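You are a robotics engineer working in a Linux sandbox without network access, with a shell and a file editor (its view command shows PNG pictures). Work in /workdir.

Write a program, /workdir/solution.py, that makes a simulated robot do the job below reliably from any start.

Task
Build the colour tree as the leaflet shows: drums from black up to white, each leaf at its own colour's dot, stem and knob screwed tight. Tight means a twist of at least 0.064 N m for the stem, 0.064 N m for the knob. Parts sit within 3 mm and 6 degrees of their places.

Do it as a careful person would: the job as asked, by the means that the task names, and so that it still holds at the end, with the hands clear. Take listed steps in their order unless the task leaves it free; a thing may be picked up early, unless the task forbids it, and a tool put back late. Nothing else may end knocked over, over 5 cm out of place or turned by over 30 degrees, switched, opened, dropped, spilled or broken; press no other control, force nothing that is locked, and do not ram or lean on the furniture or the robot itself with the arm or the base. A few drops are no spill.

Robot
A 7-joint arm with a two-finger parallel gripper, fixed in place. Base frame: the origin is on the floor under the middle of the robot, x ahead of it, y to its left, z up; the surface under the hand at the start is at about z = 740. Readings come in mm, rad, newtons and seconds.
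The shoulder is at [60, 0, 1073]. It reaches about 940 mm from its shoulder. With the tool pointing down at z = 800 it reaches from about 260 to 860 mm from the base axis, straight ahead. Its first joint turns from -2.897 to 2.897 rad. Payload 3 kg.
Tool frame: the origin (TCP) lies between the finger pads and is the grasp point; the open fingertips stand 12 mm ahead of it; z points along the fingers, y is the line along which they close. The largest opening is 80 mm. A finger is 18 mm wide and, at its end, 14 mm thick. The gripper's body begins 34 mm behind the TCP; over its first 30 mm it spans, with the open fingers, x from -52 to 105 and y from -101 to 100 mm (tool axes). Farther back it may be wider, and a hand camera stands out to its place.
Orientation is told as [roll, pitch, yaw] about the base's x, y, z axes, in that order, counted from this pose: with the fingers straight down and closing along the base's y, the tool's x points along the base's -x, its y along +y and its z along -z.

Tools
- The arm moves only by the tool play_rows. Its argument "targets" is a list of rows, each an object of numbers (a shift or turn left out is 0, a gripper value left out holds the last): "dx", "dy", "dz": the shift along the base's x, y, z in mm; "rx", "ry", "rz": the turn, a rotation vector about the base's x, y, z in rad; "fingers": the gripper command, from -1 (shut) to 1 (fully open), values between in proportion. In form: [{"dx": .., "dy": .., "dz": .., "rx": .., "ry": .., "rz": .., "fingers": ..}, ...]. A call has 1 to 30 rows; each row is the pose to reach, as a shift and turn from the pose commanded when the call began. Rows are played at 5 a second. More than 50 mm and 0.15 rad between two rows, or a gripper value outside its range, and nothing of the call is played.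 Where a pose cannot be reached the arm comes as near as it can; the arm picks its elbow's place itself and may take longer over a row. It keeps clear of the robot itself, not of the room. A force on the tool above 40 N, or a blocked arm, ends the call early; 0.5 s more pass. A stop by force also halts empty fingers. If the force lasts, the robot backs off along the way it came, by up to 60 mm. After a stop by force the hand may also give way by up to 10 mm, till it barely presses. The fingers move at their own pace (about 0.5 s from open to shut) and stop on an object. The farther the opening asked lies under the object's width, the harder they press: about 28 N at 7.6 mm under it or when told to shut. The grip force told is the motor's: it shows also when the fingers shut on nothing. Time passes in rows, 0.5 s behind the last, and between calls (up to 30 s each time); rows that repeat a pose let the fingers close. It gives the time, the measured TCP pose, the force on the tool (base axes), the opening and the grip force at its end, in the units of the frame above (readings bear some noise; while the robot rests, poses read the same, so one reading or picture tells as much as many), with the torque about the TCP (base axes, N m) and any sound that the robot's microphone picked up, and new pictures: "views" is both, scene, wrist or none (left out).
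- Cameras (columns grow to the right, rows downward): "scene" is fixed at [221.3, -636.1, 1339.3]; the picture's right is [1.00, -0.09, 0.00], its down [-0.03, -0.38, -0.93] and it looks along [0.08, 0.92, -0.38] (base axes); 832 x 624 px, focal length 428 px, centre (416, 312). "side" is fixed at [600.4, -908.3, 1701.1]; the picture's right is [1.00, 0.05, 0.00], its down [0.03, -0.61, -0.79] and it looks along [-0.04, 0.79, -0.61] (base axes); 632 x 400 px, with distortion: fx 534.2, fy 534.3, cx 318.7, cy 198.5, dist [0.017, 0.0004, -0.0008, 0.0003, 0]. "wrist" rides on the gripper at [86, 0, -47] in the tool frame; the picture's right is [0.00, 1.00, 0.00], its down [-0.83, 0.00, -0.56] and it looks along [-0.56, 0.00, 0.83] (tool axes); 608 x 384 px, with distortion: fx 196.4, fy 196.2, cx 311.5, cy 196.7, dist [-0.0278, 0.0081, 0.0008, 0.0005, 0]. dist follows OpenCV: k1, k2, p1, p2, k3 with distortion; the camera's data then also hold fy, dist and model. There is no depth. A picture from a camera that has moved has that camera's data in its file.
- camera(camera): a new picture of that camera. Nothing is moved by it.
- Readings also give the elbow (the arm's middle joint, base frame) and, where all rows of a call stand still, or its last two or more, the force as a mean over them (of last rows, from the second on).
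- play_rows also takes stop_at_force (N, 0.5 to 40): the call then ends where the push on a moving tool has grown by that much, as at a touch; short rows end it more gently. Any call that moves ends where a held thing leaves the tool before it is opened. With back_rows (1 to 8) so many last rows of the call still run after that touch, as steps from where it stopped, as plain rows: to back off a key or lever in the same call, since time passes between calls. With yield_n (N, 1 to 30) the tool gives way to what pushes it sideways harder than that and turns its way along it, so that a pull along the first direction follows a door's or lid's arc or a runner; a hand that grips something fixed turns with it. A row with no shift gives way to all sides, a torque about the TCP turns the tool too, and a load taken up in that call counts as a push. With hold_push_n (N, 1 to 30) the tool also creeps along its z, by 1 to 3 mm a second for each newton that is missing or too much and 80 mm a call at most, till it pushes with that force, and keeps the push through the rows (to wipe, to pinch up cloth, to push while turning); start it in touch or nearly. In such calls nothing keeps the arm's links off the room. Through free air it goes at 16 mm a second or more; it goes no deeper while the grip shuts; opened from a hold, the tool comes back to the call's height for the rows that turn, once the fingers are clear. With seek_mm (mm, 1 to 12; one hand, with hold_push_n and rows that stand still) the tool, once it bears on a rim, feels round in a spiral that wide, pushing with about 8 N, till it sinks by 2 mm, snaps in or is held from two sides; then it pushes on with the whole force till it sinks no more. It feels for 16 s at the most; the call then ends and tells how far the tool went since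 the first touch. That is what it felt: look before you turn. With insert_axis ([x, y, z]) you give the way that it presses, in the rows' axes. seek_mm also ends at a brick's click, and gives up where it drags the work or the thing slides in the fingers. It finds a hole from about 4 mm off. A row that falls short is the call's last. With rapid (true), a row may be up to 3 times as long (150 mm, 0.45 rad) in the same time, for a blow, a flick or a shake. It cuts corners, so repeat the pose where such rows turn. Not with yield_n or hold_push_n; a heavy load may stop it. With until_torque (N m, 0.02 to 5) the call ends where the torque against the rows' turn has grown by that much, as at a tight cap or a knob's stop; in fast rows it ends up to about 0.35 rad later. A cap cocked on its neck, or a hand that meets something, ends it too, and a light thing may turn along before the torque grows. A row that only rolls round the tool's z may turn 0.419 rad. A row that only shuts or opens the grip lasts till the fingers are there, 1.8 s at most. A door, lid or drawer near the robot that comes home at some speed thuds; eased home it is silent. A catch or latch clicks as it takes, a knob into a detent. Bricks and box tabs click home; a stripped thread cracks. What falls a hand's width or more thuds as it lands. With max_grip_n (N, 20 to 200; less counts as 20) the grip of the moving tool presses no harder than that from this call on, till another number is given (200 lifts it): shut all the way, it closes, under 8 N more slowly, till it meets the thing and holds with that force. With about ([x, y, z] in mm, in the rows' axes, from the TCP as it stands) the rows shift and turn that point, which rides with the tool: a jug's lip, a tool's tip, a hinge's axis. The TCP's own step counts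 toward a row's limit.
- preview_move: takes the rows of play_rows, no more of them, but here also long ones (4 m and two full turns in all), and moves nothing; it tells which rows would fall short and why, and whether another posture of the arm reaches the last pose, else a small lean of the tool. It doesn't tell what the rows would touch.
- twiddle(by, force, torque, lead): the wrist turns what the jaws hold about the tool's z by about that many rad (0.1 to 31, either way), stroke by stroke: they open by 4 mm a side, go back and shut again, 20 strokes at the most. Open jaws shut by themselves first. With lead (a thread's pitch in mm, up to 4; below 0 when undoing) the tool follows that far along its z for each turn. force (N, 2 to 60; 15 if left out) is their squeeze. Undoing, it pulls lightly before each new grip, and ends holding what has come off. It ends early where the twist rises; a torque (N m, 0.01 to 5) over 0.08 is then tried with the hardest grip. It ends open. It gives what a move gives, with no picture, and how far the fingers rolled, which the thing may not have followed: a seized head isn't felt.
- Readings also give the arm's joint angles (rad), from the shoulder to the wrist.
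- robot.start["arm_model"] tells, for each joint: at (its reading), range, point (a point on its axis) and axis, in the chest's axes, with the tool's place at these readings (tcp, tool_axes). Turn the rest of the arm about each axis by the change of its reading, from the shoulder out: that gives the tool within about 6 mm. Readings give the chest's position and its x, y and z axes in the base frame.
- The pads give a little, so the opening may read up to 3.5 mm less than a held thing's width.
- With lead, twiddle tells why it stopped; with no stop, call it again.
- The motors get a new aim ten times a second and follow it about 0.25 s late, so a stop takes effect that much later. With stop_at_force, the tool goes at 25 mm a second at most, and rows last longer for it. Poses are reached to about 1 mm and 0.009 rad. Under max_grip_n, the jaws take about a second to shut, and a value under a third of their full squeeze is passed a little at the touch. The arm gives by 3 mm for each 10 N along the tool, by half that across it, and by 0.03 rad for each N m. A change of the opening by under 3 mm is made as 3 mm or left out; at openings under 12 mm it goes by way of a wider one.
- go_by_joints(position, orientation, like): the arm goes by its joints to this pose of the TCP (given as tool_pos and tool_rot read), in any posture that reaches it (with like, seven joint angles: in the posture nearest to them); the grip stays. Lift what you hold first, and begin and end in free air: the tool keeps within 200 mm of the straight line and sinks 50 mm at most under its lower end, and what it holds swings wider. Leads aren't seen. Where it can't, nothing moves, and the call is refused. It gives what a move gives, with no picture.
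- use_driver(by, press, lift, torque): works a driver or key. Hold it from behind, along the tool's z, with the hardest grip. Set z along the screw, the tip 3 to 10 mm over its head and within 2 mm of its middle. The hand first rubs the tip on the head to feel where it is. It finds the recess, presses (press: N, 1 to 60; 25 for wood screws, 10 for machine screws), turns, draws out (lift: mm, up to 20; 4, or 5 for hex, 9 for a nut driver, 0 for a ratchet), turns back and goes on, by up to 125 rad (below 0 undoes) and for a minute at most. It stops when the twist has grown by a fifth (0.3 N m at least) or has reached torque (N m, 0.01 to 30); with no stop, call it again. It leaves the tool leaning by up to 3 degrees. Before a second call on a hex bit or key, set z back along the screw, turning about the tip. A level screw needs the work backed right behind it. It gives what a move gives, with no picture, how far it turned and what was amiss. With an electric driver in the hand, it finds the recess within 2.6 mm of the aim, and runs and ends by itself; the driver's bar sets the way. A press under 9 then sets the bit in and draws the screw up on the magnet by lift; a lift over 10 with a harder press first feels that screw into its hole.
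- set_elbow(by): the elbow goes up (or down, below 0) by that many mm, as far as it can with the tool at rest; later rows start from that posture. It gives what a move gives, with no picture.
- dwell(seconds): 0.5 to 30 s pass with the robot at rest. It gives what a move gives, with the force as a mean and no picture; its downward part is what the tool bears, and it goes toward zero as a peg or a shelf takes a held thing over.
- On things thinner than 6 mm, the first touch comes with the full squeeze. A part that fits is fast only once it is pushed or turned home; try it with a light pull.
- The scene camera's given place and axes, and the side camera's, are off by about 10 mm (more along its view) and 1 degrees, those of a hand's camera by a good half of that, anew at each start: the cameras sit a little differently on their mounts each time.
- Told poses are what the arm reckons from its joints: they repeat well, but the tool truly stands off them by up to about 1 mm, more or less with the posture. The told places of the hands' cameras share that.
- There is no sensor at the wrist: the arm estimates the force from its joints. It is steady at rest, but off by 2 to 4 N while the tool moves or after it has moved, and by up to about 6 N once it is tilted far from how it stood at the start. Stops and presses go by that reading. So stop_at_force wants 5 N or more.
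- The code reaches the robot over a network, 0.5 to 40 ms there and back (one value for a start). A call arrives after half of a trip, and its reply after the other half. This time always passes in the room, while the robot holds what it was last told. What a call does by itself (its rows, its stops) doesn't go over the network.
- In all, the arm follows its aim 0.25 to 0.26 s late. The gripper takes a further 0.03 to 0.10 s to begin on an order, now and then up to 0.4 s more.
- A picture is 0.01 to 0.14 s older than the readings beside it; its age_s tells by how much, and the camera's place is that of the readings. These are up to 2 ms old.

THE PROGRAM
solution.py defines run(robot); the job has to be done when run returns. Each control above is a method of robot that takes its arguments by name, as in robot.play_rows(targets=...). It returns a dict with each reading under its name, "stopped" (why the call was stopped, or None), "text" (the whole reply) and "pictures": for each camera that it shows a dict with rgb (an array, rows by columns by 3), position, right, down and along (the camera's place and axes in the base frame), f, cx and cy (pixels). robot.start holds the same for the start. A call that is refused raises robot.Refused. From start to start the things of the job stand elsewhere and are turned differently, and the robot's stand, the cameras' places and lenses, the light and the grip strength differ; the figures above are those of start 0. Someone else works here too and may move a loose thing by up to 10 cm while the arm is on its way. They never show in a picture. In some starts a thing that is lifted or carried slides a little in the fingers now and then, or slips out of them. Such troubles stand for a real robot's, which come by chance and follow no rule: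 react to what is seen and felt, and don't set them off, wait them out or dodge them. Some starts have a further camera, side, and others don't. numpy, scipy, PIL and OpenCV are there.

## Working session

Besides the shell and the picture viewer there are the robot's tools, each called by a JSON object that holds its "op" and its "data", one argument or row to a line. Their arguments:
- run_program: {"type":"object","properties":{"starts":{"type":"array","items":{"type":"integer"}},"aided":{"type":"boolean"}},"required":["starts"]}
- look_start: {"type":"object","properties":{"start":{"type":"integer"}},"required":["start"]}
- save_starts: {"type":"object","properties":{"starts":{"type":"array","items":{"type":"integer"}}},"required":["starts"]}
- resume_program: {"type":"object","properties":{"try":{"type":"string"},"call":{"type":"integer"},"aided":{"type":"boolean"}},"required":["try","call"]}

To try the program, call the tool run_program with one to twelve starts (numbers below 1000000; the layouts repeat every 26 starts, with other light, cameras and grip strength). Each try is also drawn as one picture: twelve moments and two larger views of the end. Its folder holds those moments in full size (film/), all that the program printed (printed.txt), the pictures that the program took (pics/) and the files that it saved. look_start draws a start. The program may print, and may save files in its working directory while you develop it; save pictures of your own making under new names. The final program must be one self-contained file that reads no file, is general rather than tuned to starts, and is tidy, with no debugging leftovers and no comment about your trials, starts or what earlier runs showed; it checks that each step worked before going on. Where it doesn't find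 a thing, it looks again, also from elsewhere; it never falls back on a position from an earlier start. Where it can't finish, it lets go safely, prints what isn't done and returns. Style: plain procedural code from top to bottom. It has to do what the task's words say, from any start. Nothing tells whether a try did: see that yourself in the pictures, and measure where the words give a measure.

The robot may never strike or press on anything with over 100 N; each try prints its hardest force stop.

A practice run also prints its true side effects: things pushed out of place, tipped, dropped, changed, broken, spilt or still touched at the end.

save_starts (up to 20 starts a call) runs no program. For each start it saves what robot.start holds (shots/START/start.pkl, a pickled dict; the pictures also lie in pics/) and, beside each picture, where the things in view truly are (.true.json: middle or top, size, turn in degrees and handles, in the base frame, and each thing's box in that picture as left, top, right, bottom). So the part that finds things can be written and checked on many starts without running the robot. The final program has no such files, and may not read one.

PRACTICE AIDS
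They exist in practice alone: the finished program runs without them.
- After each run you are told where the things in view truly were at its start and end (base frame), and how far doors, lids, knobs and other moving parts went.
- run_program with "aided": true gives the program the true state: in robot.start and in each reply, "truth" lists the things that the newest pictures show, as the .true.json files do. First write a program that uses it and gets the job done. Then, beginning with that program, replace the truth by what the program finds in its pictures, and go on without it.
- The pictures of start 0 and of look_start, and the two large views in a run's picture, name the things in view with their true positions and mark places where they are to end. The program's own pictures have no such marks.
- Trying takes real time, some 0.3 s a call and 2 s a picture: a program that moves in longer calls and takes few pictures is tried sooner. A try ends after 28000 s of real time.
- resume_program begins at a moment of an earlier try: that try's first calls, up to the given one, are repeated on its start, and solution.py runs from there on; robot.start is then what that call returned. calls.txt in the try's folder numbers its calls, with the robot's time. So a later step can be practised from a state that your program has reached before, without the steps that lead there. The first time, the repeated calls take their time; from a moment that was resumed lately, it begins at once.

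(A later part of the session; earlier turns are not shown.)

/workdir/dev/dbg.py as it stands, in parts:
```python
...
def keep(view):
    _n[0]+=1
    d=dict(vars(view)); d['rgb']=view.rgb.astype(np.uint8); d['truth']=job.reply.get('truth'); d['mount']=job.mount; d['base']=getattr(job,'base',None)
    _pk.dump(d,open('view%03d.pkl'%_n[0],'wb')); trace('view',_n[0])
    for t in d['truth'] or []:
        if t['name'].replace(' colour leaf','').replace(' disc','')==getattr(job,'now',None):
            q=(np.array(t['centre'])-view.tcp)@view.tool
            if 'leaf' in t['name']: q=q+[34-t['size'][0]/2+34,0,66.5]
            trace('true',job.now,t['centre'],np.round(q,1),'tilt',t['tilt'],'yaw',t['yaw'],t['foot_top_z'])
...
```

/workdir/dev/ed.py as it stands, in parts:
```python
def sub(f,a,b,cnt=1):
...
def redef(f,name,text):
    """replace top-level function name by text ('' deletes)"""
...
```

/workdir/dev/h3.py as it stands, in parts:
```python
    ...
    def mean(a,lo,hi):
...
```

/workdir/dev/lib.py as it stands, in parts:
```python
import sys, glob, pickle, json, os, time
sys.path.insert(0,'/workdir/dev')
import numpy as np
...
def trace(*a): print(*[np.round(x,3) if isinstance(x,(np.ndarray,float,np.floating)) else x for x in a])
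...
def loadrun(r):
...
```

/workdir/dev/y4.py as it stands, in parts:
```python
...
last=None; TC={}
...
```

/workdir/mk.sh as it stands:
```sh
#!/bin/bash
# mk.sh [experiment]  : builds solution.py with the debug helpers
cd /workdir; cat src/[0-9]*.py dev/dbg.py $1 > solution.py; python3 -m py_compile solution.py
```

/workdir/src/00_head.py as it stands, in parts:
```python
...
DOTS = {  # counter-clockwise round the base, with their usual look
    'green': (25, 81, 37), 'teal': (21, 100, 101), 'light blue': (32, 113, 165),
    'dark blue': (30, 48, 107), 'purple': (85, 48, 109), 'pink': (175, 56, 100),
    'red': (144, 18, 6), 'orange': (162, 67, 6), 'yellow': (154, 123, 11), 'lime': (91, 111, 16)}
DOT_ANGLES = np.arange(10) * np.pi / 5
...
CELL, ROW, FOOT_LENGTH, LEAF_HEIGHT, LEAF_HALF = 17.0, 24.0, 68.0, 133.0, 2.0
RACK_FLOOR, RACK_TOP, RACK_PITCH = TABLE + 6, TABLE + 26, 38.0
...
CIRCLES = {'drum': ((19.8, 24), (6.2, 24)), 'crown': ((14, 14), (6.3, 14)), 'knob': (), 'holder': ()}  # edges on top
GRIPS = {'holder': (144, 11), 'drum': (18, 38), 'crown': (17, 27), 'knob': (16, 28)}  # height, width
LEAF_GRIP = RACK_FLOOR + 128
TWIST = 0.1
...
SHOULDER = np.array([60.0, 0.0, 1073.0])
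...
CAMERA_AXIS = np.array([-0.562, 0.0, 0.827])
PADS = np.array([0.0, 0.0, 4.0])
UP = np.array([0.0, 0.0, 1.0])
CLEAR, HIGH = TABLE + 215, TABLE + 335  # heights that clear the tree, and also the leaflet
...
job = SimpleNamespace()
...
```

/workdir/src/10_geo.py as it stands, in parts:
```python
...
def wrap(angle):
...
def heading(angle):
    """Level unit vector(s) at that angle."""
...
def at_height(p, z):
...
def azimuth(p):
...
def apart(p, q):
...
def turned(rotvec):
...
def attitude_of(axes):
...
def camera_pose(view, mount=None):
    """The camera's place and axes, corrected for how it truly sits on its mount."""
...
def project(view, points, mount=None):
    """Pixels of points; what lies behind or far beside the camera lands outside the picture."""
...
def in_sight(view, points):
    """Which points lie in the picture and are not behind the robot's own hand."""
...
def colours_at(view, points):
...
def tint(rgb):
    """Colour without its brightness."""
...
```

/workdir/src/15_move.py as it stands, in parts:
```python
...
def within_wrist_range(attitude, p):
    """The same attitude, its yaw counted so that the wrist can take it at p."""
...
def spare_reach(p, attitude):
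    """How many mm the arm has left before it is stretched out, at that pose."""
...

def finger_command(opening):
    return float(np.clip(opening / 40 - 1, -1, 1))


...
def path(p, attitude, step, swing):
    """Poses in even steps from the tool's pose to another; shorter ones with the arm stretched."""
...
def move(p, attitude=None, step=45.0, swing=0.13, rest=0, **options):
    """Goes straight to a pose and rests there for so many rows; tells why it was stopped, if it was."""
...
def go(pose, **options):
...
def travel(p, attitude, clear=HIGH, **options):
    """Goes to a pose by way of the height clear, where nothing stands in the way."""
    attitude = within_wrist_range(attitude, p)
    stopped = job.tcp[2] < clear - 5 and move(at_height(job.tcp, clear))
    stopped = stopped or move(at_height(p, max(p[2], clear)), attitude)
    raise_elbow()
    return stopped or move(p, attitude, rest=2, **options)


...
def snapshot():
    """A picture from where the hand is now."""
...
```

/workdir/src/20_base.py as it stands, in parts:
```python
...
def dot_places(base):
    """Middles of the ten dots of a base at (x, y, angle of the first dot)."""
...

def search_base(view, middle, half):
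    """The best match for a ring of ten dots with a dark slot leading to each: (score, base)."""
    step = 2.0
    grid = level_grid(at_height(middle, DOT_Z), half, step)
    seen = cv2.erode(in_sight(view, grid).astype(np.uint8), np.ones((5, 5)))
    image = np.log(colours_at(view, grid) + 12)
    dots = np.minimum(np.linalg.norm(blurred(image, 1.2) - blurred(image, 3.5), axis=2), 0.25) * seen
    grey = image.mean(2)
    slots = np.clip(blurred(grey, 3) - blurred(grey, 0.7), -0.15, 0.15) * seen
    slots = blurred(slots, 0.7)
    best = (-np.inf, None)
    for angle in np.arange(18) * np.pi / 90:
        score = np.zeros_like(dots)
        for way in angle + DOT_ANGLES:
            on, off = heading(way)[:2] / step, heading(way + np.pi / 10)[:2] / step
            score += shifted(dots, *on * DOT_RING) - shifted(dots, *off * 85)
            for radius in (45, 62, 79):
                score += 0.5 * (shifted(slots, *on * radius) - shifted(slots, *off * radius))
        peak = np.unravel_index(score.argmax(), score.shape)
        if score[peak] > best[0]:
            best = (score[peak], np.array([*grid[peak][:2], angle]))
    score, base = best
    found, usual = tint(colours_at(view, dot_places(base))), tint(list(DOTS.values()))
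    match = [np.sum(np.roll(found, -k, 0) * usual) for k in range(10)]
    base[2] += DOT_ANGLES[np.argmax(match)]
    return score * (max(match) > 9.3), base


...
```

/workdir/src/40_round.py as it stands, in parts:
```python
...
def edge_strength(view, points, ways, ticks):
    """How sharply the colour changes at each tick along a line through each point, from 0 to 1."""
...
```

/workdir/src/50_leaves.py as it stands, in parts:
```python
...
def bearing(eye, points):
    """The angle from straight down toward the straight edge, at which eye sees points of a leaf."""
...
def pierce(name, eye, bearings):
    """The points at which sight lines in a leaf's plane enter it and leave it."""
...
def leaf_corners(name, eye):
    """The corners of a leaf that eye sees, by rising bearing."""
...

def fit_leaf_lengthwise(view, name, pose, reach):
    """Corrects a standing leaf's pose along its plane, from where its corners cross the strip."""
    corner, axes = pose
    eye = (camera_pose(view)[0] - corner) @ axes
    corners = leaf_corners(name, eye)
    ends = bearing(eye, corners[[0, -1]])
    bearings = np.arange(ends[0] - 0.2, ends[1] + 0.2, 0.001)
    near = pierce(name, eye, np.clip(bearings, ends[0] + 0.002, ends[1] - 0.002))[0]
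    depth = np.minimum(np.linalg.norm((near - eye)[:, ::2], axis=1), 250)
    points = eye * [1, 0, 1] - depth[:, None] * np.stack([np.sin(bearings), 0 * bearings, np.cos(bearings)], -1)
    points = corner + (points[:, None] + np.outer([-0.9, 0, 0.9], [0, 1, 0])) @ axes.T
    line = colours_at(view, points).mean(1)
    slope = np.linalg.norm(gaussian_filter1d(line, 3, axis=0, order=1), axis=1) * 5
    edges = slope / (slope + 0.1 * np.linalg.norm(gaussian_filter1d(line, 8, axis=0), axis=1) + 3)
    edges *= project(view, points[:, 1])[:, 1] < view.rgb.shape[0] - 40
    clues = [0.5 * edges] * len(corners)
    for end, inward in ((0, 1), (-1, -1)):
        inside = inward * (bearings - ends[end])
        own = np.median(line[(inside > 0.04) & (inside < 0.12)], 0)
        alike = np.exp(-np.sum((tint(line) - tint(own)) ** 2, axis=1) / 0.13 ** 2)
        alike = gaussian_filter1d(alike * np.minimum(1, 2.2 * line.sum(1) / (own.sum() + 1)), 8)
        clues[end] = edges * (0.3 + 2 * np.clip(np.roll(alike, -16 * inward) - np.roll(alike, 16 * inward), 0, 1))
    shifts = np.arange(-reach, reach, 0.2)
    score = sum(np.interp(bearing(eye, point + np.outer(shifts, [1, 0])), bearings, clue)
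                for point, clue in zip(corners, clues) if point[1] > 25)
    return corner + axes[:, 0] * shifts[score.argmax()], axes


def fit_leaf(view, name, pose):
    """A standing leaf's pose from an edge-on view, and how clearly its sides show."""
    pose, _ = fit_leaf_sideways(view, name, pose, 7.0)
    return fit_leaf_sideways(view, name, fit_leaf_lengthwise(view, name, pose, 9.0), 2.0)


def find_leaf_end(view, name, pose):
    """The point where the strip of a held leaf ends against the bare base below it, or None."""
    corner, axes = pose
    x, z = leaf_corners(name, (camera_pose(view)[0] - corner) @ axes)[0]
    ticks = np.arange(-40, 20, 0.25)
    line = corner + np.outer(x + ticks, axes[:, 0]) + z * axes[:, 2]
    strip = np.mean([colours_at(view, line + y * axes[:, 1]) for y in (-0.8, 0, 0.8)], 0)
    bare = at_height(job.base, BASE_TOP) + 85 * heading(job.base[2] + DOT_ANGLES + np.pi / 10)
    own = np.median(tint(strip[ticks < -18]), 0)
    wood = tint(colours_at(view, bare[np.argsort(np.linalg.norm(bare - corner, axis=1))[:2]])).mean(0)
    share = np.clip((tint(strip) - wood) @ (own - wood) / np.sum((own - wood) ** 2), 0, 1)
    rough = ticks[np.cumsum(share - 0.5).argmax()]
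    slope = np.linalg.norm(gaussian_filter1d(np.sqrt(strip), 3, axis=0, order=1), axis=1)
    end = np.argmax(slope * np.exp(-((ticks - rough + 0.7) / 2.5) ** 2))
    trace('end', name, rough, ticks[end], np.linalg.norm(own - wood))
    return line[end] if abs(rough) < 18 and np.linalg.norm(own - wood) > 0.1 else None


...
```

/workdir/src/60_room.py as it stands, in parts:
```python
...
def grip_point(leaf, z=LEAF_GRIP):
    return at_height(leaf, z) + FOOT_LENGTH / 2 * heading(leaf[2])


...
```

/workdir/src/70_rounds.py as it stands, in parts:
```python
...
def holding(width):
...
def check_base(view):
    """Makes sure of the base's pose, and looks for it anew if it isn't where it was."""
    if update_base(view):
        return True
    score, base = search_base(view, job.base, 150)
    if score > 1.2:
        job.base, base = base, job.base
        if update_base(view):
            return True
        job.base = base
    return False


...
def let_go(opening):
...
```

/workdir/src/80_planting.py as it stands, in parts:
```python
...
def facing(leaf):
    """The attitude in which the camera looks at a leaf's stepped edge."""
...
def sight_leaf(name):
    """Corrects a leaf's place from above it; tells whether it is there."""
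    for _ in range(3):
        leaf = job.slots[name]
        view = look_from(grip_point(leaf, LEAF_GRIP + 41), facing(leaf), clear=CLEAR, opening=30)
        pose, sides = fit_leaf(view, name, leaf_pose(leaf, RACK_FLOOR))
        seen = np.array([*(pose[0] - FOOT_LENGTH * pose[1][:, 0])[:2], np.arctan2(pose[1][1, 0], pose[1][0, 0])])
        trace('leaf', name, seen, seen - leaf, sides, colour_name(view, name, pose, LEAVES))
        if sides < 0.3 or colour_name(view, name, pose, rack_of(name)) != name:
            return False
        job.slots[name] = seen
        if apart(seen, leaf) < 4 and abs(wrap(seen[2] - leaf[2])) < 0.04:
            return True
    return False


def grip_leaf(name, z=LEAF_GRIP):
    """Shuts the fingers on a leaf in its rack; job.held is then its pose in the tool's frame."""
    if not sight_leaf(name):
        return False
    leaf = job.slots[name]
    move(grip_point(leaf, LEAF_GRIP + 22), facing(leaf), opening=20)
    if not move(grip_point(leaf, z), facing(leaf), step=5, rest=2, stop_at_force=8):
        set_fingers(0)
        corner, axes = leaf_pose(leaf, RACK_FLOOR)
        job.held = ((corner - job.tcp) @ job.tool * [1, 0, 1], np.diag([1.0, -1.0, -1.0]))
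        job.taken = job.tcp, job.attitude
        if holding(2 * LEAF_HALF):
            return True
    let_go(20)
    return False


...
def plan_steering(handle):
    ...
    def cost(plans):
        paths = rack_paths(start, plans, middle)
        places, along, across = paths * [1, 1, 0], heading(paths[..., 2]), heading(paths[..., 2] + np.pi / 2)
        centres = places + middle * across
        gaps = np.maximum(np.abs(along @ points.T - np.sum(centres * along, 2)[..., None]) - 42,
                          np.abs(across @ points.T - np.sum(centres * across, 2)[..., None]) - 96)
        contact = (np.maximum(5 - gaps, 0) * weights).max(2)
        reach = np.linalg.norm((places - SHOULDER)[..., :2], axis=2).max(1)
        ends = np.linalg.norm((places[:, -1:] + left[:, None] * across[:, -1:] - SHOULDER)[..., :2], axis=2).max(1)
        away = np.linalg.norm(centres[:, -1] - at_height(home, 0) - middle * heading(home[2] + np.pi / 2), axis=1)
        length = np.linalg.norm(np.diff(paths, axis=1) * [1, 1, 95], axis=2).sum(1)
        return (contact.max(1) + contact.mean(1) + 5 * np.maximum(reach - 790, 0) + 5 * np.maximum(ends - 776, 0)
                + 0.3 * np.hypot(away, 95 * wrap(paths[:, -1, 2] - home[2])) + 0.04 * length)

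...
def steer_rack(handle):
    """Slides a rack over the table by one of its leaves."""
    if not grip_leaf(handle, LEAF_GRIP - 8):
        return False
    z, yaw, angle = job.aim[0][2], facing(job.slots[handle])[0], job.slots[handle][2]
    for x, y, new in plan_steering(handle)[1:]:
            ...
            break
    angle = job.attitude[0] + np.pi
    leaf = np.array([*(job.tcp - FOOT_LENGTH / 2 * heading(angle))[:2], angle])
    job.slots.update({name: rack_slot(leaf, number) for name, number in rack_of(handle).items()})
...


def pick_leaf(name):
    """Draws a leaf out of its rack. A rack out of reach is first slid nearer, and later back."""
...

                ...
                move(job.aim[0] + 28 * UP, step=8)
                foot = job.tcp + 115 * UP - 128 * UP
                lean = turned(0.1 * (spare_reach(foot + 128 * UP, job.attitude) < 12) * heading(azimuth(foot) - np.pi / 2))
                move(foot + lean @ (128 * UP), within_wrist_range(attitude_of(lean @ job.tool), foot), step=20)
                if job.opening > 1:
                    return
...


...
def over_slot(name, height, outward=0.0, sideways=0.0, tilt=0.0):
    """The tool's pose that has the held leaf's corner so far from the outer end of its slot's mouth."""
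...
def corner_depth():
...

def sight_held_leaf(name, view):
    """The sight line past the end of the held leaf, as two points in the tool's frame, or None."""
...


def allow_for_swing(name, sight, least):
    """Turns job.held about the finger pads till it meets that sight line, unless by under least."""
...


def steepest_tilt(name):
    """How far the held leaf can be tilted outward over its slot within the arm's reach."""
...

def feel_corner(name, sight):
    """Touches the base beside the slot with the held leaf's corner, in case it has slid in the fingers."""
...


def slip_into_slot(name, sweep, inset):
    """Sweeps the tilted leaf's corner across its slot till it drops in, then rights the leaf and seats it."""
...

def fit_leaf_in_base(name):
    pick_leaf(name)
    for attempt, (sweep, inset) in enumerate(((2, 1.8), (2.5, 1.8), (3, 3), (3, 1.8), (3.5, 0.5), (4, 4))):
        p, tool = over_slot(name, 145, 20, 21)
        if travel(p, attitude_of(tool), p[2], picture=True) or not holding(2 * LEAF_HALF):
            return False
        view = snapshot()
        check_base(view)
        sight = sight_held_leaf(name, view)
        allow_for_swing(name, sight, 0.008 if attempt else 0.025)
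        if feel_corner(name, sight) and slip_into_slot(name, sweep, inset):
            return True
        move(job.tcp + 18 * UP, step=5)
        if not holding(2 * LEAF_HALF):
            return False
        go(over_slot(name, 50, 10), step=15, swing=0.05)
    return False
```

```bash
cd /workdir && cat dev/ed.py && cat > /tmp/e1.py <<'E'
import sys; sys.path.insert(0,'/workdir/dev')
from ed import *
H,M,B,L,R,P='src/00_head.py','src/15_move.py','src/20_base.py','src/50_leaves.py','src/60_room.py','src/80_planting.py'
sub(H,"'drum': (18, 38)","'drum': (15, 38)")
sub(H,"LEAF_GRIP = RACK_FLOOR + 128","LEAF_GRIP, GRIP_OUT = RACK_FLOOR + 118, 37.0  # height, and distance from the straight edge")
sub(H,"PADS = np.array([0.0, 0.0, 4.0])\n","")
sub(M,"def finger_command(","""def drawn_in(p, attitude):
    \"\"\"The place p, drawn toward the robot as far as the arm's reach asks.\"\"\"
    while spare_reach(p, attitude) < 12 and apart(p, SHOULDER) > 300:
        p = p - 2 * heading(azimuth(p))
    return p


def finger_command(""")
sub(M,"""move(at_height(job.tcp, clear))
    stopped = stopped or move(at_height(p, max(p[2], clear)), attitude)""","""move(drawn_in(at_height(job.tcp, clear), job.attitude))
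    stopped = stopped or move(drawn_in(at_height(p, max(p[2], clear)), attitude), attitude)""")
sub(R,"+ FOOT_LENGTH / 2 * heading(leaf[2])","+ GRIP_OUT * heading(leaf[2])")
redef(L,'fit_leaf_lengthwise','''def fit_leaf_lengthwise(view, name, pose, reach):
    """Corrects a standing leaf's pose along its plane, from its corners and from the rack's sides."""
    corner, axes = pose
    eye = (camera_pose(view)[0] - corner) @ axes
    corners = leaf_corners(name, eye)
    ends = bearing(eye, corners[[0, -1]])
    bearings = np.arange(ends[0] - 0.2, ends[1] + 0.2, 0.001)
    near = pierce(name, eye, np.clip(bearings, ends[0] + 0.002, ends[1] - 0.002))[0]
    depth = np.minimum(np.linalg.norm((near - eye)[:, ::2], axis=1), 250)
    points = eye * [1, 0, 1] - depth[:, None] * np.stack([np.sin(bearings), 0 * bearings, np.cos(bearings)], -1)
    points = corner + points @ axes.T
    line, left, right = (np.mean([colours_at(view, points + y * axes[:, 1]) for y in offsets], 0)
                         for offsets in ((-0.9, 0, 0.9), (-6, -5), (5, 6)))
    slope = np.linalg.norm(gaussian_filter1d(line, 3, axis=0, order=1), axis=1) * 5
    edges = slope / (slope + 0.1 * np.linalg.norm(gaussian_filter1d(line, 8, axis=0), axis=1) + 3)
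    edges *= project(view, points)[:, 1] < view.rgb.shape[0] - 40
    strip = np.minimum(np.linalg.norm(line - left, axis=1), np.linalg.norm(line - right, axis=1))
    strip = strip / (strip + 0.1 * np.linalg.norm(line, axis=1) + 1e-3)
    clues = [0.5 * edges] * len(corners)
    for end, inward in ((0, 1), (-1, -1)):
        inside = inward * (bearings - ends[end])
        own = np.median(line[(inside > 0.04) & (inside < 0.12)], 0)
        alike = np.exp(-np.sum((tint(line) - tint(own)) ** 2, axis=1) / 0.13 ** 2)
        alike = gaussian_filter1d(alike * np.minimum(1, 2.2 * line.sum(1) / (own.sum() + 1)) + strip, 8)
        clues[end] = edges * (0.3 + 2 * np.clip(np.roll(alike, -16 * inward) - np.roll(alike, 16 * inward), 0, 1))
    shifts = np.arange(-reach, reach, 0.2)
    rims = np.array([(x, y, RACK_TOP - RACK_FLOOR) for x in (-FOOT_LENGTH - 8.5, 8) for y in (-22, -15, 15, 22)])
    rack = edge_strength(view, corner + rims @ axes.T, np.tile(axes[:, 0], (8, 1)), shifts).mean(0)
    score = 3 * gaussian_filter1d(rack, 5)
    for point, clue in zip(corners, clues):
        score += (point[1] > 25) * np.interp(bearing(eye, point + np.outer(shifts, [1, 0])), bearings, clue)
    return corner + axes[:, 0] * shifts[score.argmax()], axes
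''')
redef(L,'find_leaf_end','')
redef(P,'sight_held_leaf','')
redef(P,'allow_for_swing','')
sub(P,"LEAF_GRIP + 41","LEAF_GRIP + 51")
sub(P,"def grip_leaf(name, z=LEAF_GRIP):","def grip_leaf(name):")
sub(P,"""    move(grip_point(leaf, LEAF_GRIP + 22), facing(leaf), opening=20)
    if not move(grip_point(leaf, z),""","""    move(grip_point(leaf, LEAF_GRIP + 32), facing(leaf), opening=17)
    if not move(grip_point(leaf),""")
sub(P,"    let_go(20)\n","    let_go(17)\n",0)
sub(P,"grip_leaf(handle, LEAF_GRIP - 8)","grip_leaf(handle)")
sub(P,"job.tcp - FOOT_LENGTH / 2 * heading(angle)","job.tcp - GRIP_OUT * heading(angle)")
sub(P,"2)[..., None]) - 42,","2)[..., None]) - 44,")
sub(P,"""                foot = job.tcp + 115 * UP - 128 * UP
                lean = turned(0.1 * (spare_reach(foot + 128 * UP, job.attitude) < 12) * heading(azimuth(foot) - np.pi / 2))
                move(foot + lean @ (128 * UP), within_wrist_range(attitude_of(lean @ job.tool), foot), step=20)
""","""                move(drawn_in(job.tcp + 120 * UP, job.attitude), step=20)
""")
redef(P,'feel_corner','''def feel_corner(name):
    """Touches the base beside the slot with the held leaf's corner, in case it has slid in the fingers."""
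    tilt = steepest_tilt(name)
    if go(over_slot(name, 70, 12, 8), step=30) or go(over_slot(name, 24, 5, 8, tilt), step=15, swing=0.05):
        return False
    if not go(over_slot(name, -8, 5, 8, tilt), step=4, stop_at_force=6) or not holding(2 * LEAF_HALF):
        return False
    trace('slid', name, -corner_depth())
    job.held = (job.held[0] + corner_depth() * UP @ job.tool, job.held[1])
    return not go(over_slot(name, 4, 5, 8, tilt), step=4)
''')
redef(P,'fit_leaf_in_base','''def fit_leaf_in_base(name):
    pick_leaf(name)
    for sweep, inset in ((2, 1.8), (2.5, 1.8), (3, 4), (3.5, 0)):
        p, tool = over_slot(name, 175, 12, 8)
        attitude = attitude_of(tool)
        if travel(drawn_in(p, attitude), attitude, p[2], picture=True) or not holding(2 * LEAF_HALF):
            return False
        check_base(snapshot())
        if feel_corner(name) and slip_into_slot(name, sweep, inset):
            return True
        move(job.tcp + 18 * UP, step=5)
        if not holding(2 * LEAF_HALF):
            return False
        go(over_slot(name, 50, 10), step=15, swing=0.05)
    return False
''')
sub(B,'''def search_base(view, middle, half):
    """The best match for a ring of ten dots with a dark slot leading to each: (score, base)."""''','''def search_base(view, middle, half, last=None):
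    """The best match for a ring of ten dots with a dark slot leading to each: (score, base).

    The dots' colours tell how it is turned; in doubt, it has turned little from the angle last.
    """''')
sub(B,'''    match = [np.sum(np.roll(found, -k, 0) * usual) for k in range(10)]
    base[2] += DOT_ANGLES[np.argmax(match)]
    return score * (max(match) > 9.3), base''','''    match = np.array([np.sum(np.sum(np.roll(found, -k, 0) * usual, 1) > 0.975) for k in range(10)])
    if last is not None:
        match = match + 3 * (np.abs(wrap(base[2] + DOT_ANGLES - last)) < np.pi / 10)
    base[2] += DOT_ANGLES[np.argmax(match)]
    return score * (max(match) >= 5), base''')
sub('src/70_rounds.py',"search_base(view, job.base, 150)","search_base(view, job.base, 150, job.base[2])")
sub('dev/dbg.py',"q+[34-t['size'][0]/2+34,0,66.5]","q+[68-t['size'][0]/2,0,66.5]")
E
python3 /tmp/e1.py && cd dev && cat > b5.py <<'E'
from lib import *
import lib
lib.trace=lambda *a:None
out=[]
for r in sorted(os.listdir('/workdir/runs')):
    if r[:3] not in ('023','024'): continue
    vs=loadrun(r); o=[]
    for v in vs[:7]+vs[20::9]:
        b=v.base if v.base is not None else job.base
        if in_sight(v,dot_places(b)).sum()<6: continue
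        f,u=tint(colours_at(v,dot_places(b))),tint(list(DOTS.values()))
        m=[np.sum(np.sum(np.roll(f,-k,0)*u,1)>0.975) for k in range(10)]
        o.append('%d/%d'%(m[0],max(m[1:])))
    print(r,' '.join(o))
E
python3 b5.py
```

```text
def sub(f,a,b,cnt=1):
    f='/workdir/'+f; s=open(f).read(); assert a in s,(f,a); open(f,'w').write(s.replace(a,b) if cnt==0 else s.replace(a,b,cnt))
def redef(f,name,text):
    """replace top-level function name by text ('' deletes)"""
    import re
    f='/workdir/'+f; s=open(f).read(); m=re.search(r'^def %s\(.*?(?=^\S|\Z)'%name,s,re.S|re.M); assert m,(f,name)
    open(f,'w').write(s[:m.start()]+(text.strip('\n')+'\n\n\n' if text else '')+s[m.end():])
023_start1 10/2 10/3 10/3 10/3 10/3 10/3 9/2 10/3 4/1 9/3
023_start13 9/3 10/4 10/4 10/4 10/5 10/4 10/4 9/3 9/3 7/4
023_start14 10/4 10/3 10/3 10/3 10/4 10/3 10/3 10/4 10/4 9/3
023_start15 9/3 10/4 10/3 10/4 9/3 10/3 9/2 10/3 10/3 8/4 6/3 6/2 4/4
023_start16 10/4 10/4 10/3 10/3 10/4 10/3 10/4 10/4 10/3 9/4 6/2 8/4
023_start17 7/2 8/2 9/2 8/2 4/2 9/3 5/2 8/3 8/3 2/2 5/3
023_start18 10/4 10/3 10/3 10/3 9/3 10/3 10/3 10/4 10/3 8/4
023_start20 10/3 10/3 10/3 10/3 10/5 10/3 10/3 9/2 10/3 8/2 7/1
023_start22 7/2 10/3 10/3 9/2 8/2 10/3 8/2 9/2 9/2 9/3 8/5
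023_start23 10/3 10/4 10/3 10/3 9/4 10/4 10/4 10/3 10/3 9/3 3/2 6/2 3/2
023_start24 10/3 10/3 10/3 10/3 10/5 10/3 10/4 9/3 9/3 9/3 5/3 7/1 5/2
023_start6 10/4 10/3 10/3 10/3 9/3 10/4 10/4 7/2 10/3 3/1 7/1 7/2 4/2
024_start0 10/4 10/3 10/3 10/3 10/4 10/3 10/3 10/3 10/3 8/5 10/3 9/4
024_start1 10/2 10/3 10/3 10/3 10/4 10/4 10/2 10/3 10/3 9/3 7/3 5/3
024_start14 10/4 10/4 10/3 10/3 10/4 10/3 10/4 10/3 3/0 7/2 9/3 8/3 7/2 5/3 10/4
024_start17 7/2 8/2 9/2 8/2 4/2 9/2 5/2 6/2 1/1 3/1 2/0 6/2
024_start19 8/1 9/3 10/4 10/5 8/2 10/3 8/1 10/3 7/2 7/1 7/4 8/4 9/4 8/5 6/2 6/3
024_start2 10/4 10/3 10/3 10/4 10/3 10/4 10/4 6/3 5/1 7/2 9/3 4/2 10/3
024_start21 4/2 10/3 10/2 9/3 7/2 9/3 5/2 8/2 8/2 6/2 5/2 7/3 5/2 9/3
024_start24 10/4 10/3 10/3 10/3 10/5 10/3 10/3 9/3 9/3 9/3 8/4 5/2
024_start25 10/3 10/3 10/3 10/3 9/3 10/3 10/3 10/4 8/2 9/3 7/1 6/3 4/2
024_start29 10/3 10/3 10/3 10/4 8/3 10/3 10/4 10/4 10/4 8/4 5/1 9/3
024_start30 10/4 10/3 10/3 10/4 10/3 10/3 10/3 10/4 10/4 8/5 8/3
024_start7 6/2 10/2 10/3 9/3 7/2 9/3 5/2 9/4 9/4 5/2
```

```bash
cd /workdir && cat > /tmp/e2.py <<'E'
import sys; sys.path.insert(0,'/workdir/dev')
from ed import *
B='src/20_base.py'
sub(B,'''    match = np.array([np.sum(np.sum(np.roll(found, -k, 0) * usual, 1) > 0.975) for k in range(10)])
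    if last is not None:
        match = match + 3 * (np.abs(wrap(base[2] + DOT_ANGLES - last)) < np.pi / 10)
    base[2] += DOT_ANGLES[np.argmax(match)]
    return score * (max(match) >= 5), base''','''    match = np.array([np.maximum(np.sum(np.roll(found, -k, 0) * usual, 1), 0.9).sum() for k in range(10)])
    if last is not None:
        match += 0.12 * (np.abs(wrap(base[2] + DOT_ANGLES - last)) < np.pi / 10)
    base[2] += DOT_ANGLES[np.argmax(match)]
    return score * (max(match) > 9.45), base''')
E
python3 /tmp/e2.py; cd dev; sed -i "s/m=\[np.sum(np.sum(np.roll(f,-k,0)\*u,1)>0.975)/m=[100*(np.maximum(np.sum(np.roll(f,-k,0)*u,1),0.9).sum()-9)/" b5.py; python3 b5.py | tail -13; cd ..; ./mk.sh ""
```

```text
023_start6 87/54 98/51 99/51 98/52 90/54 98/51 88/53 77/50 95/54 66/47 74/51 76/46 51/47
024_start0 96/55 99/50 99/52 99/51 96/55 99/50 93/54 98/52 98/52 75/56 97/53 94/59
024_start1 91/52 98/50 99/50 97/52 93/53 97/50 87/51 96/52 95/51 87/52 83/57 54/40
024_start14 96/52 96/50 98/49 96/50 93/53 96/49 96/52 95/52 52/37 80/53 87/51 80/54 75/48 50/45 96/54
024_start17 81/50 85/50 91/54 86/49 69/45 90/50 73/47 75/50 43/34 65/46 47/37 78/47
024_start19 86/51 92/51 96/51 93/53 84/53 94/50 82/49 92/54 82/51 69/45 70/52 82/62 83/56 79/50 57/40 70/49
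024_start2 93/54 98/52 99/52 98/52 91/54 98/51 93/54 83/52 55/40 77/50 88/51 48/42 94/55
024_start21 69/45 91/51 94/51 90/51 74/46 92/51 72/46 88/51 87/52 74/63 55/42 72/47 56/40 89/54
024_start24 95/53 98/53 99/51 98/53 93/54 98/51 91/53 87/46 87/46 88/51 78/57 59/46
024_start25 98/53 96/54 98/52 96/53 91/52 96/53 93/52 95/52 75/46 88/46 74/51 58/44 51/36
024_start29 89/53 97/53 99/51 96/53 88/52 97/53 90/52 94/53 94/54 87/55 68/47 92/58
024_start30 96/54 98/52 99/52 98/52 93/54 98/50 94/54 96/54 96/53 79/62 87/56
024_start7 74/48 91/51 94/52 91/52 80/51 93/51 75/47 90/53 90/53 56/39
```

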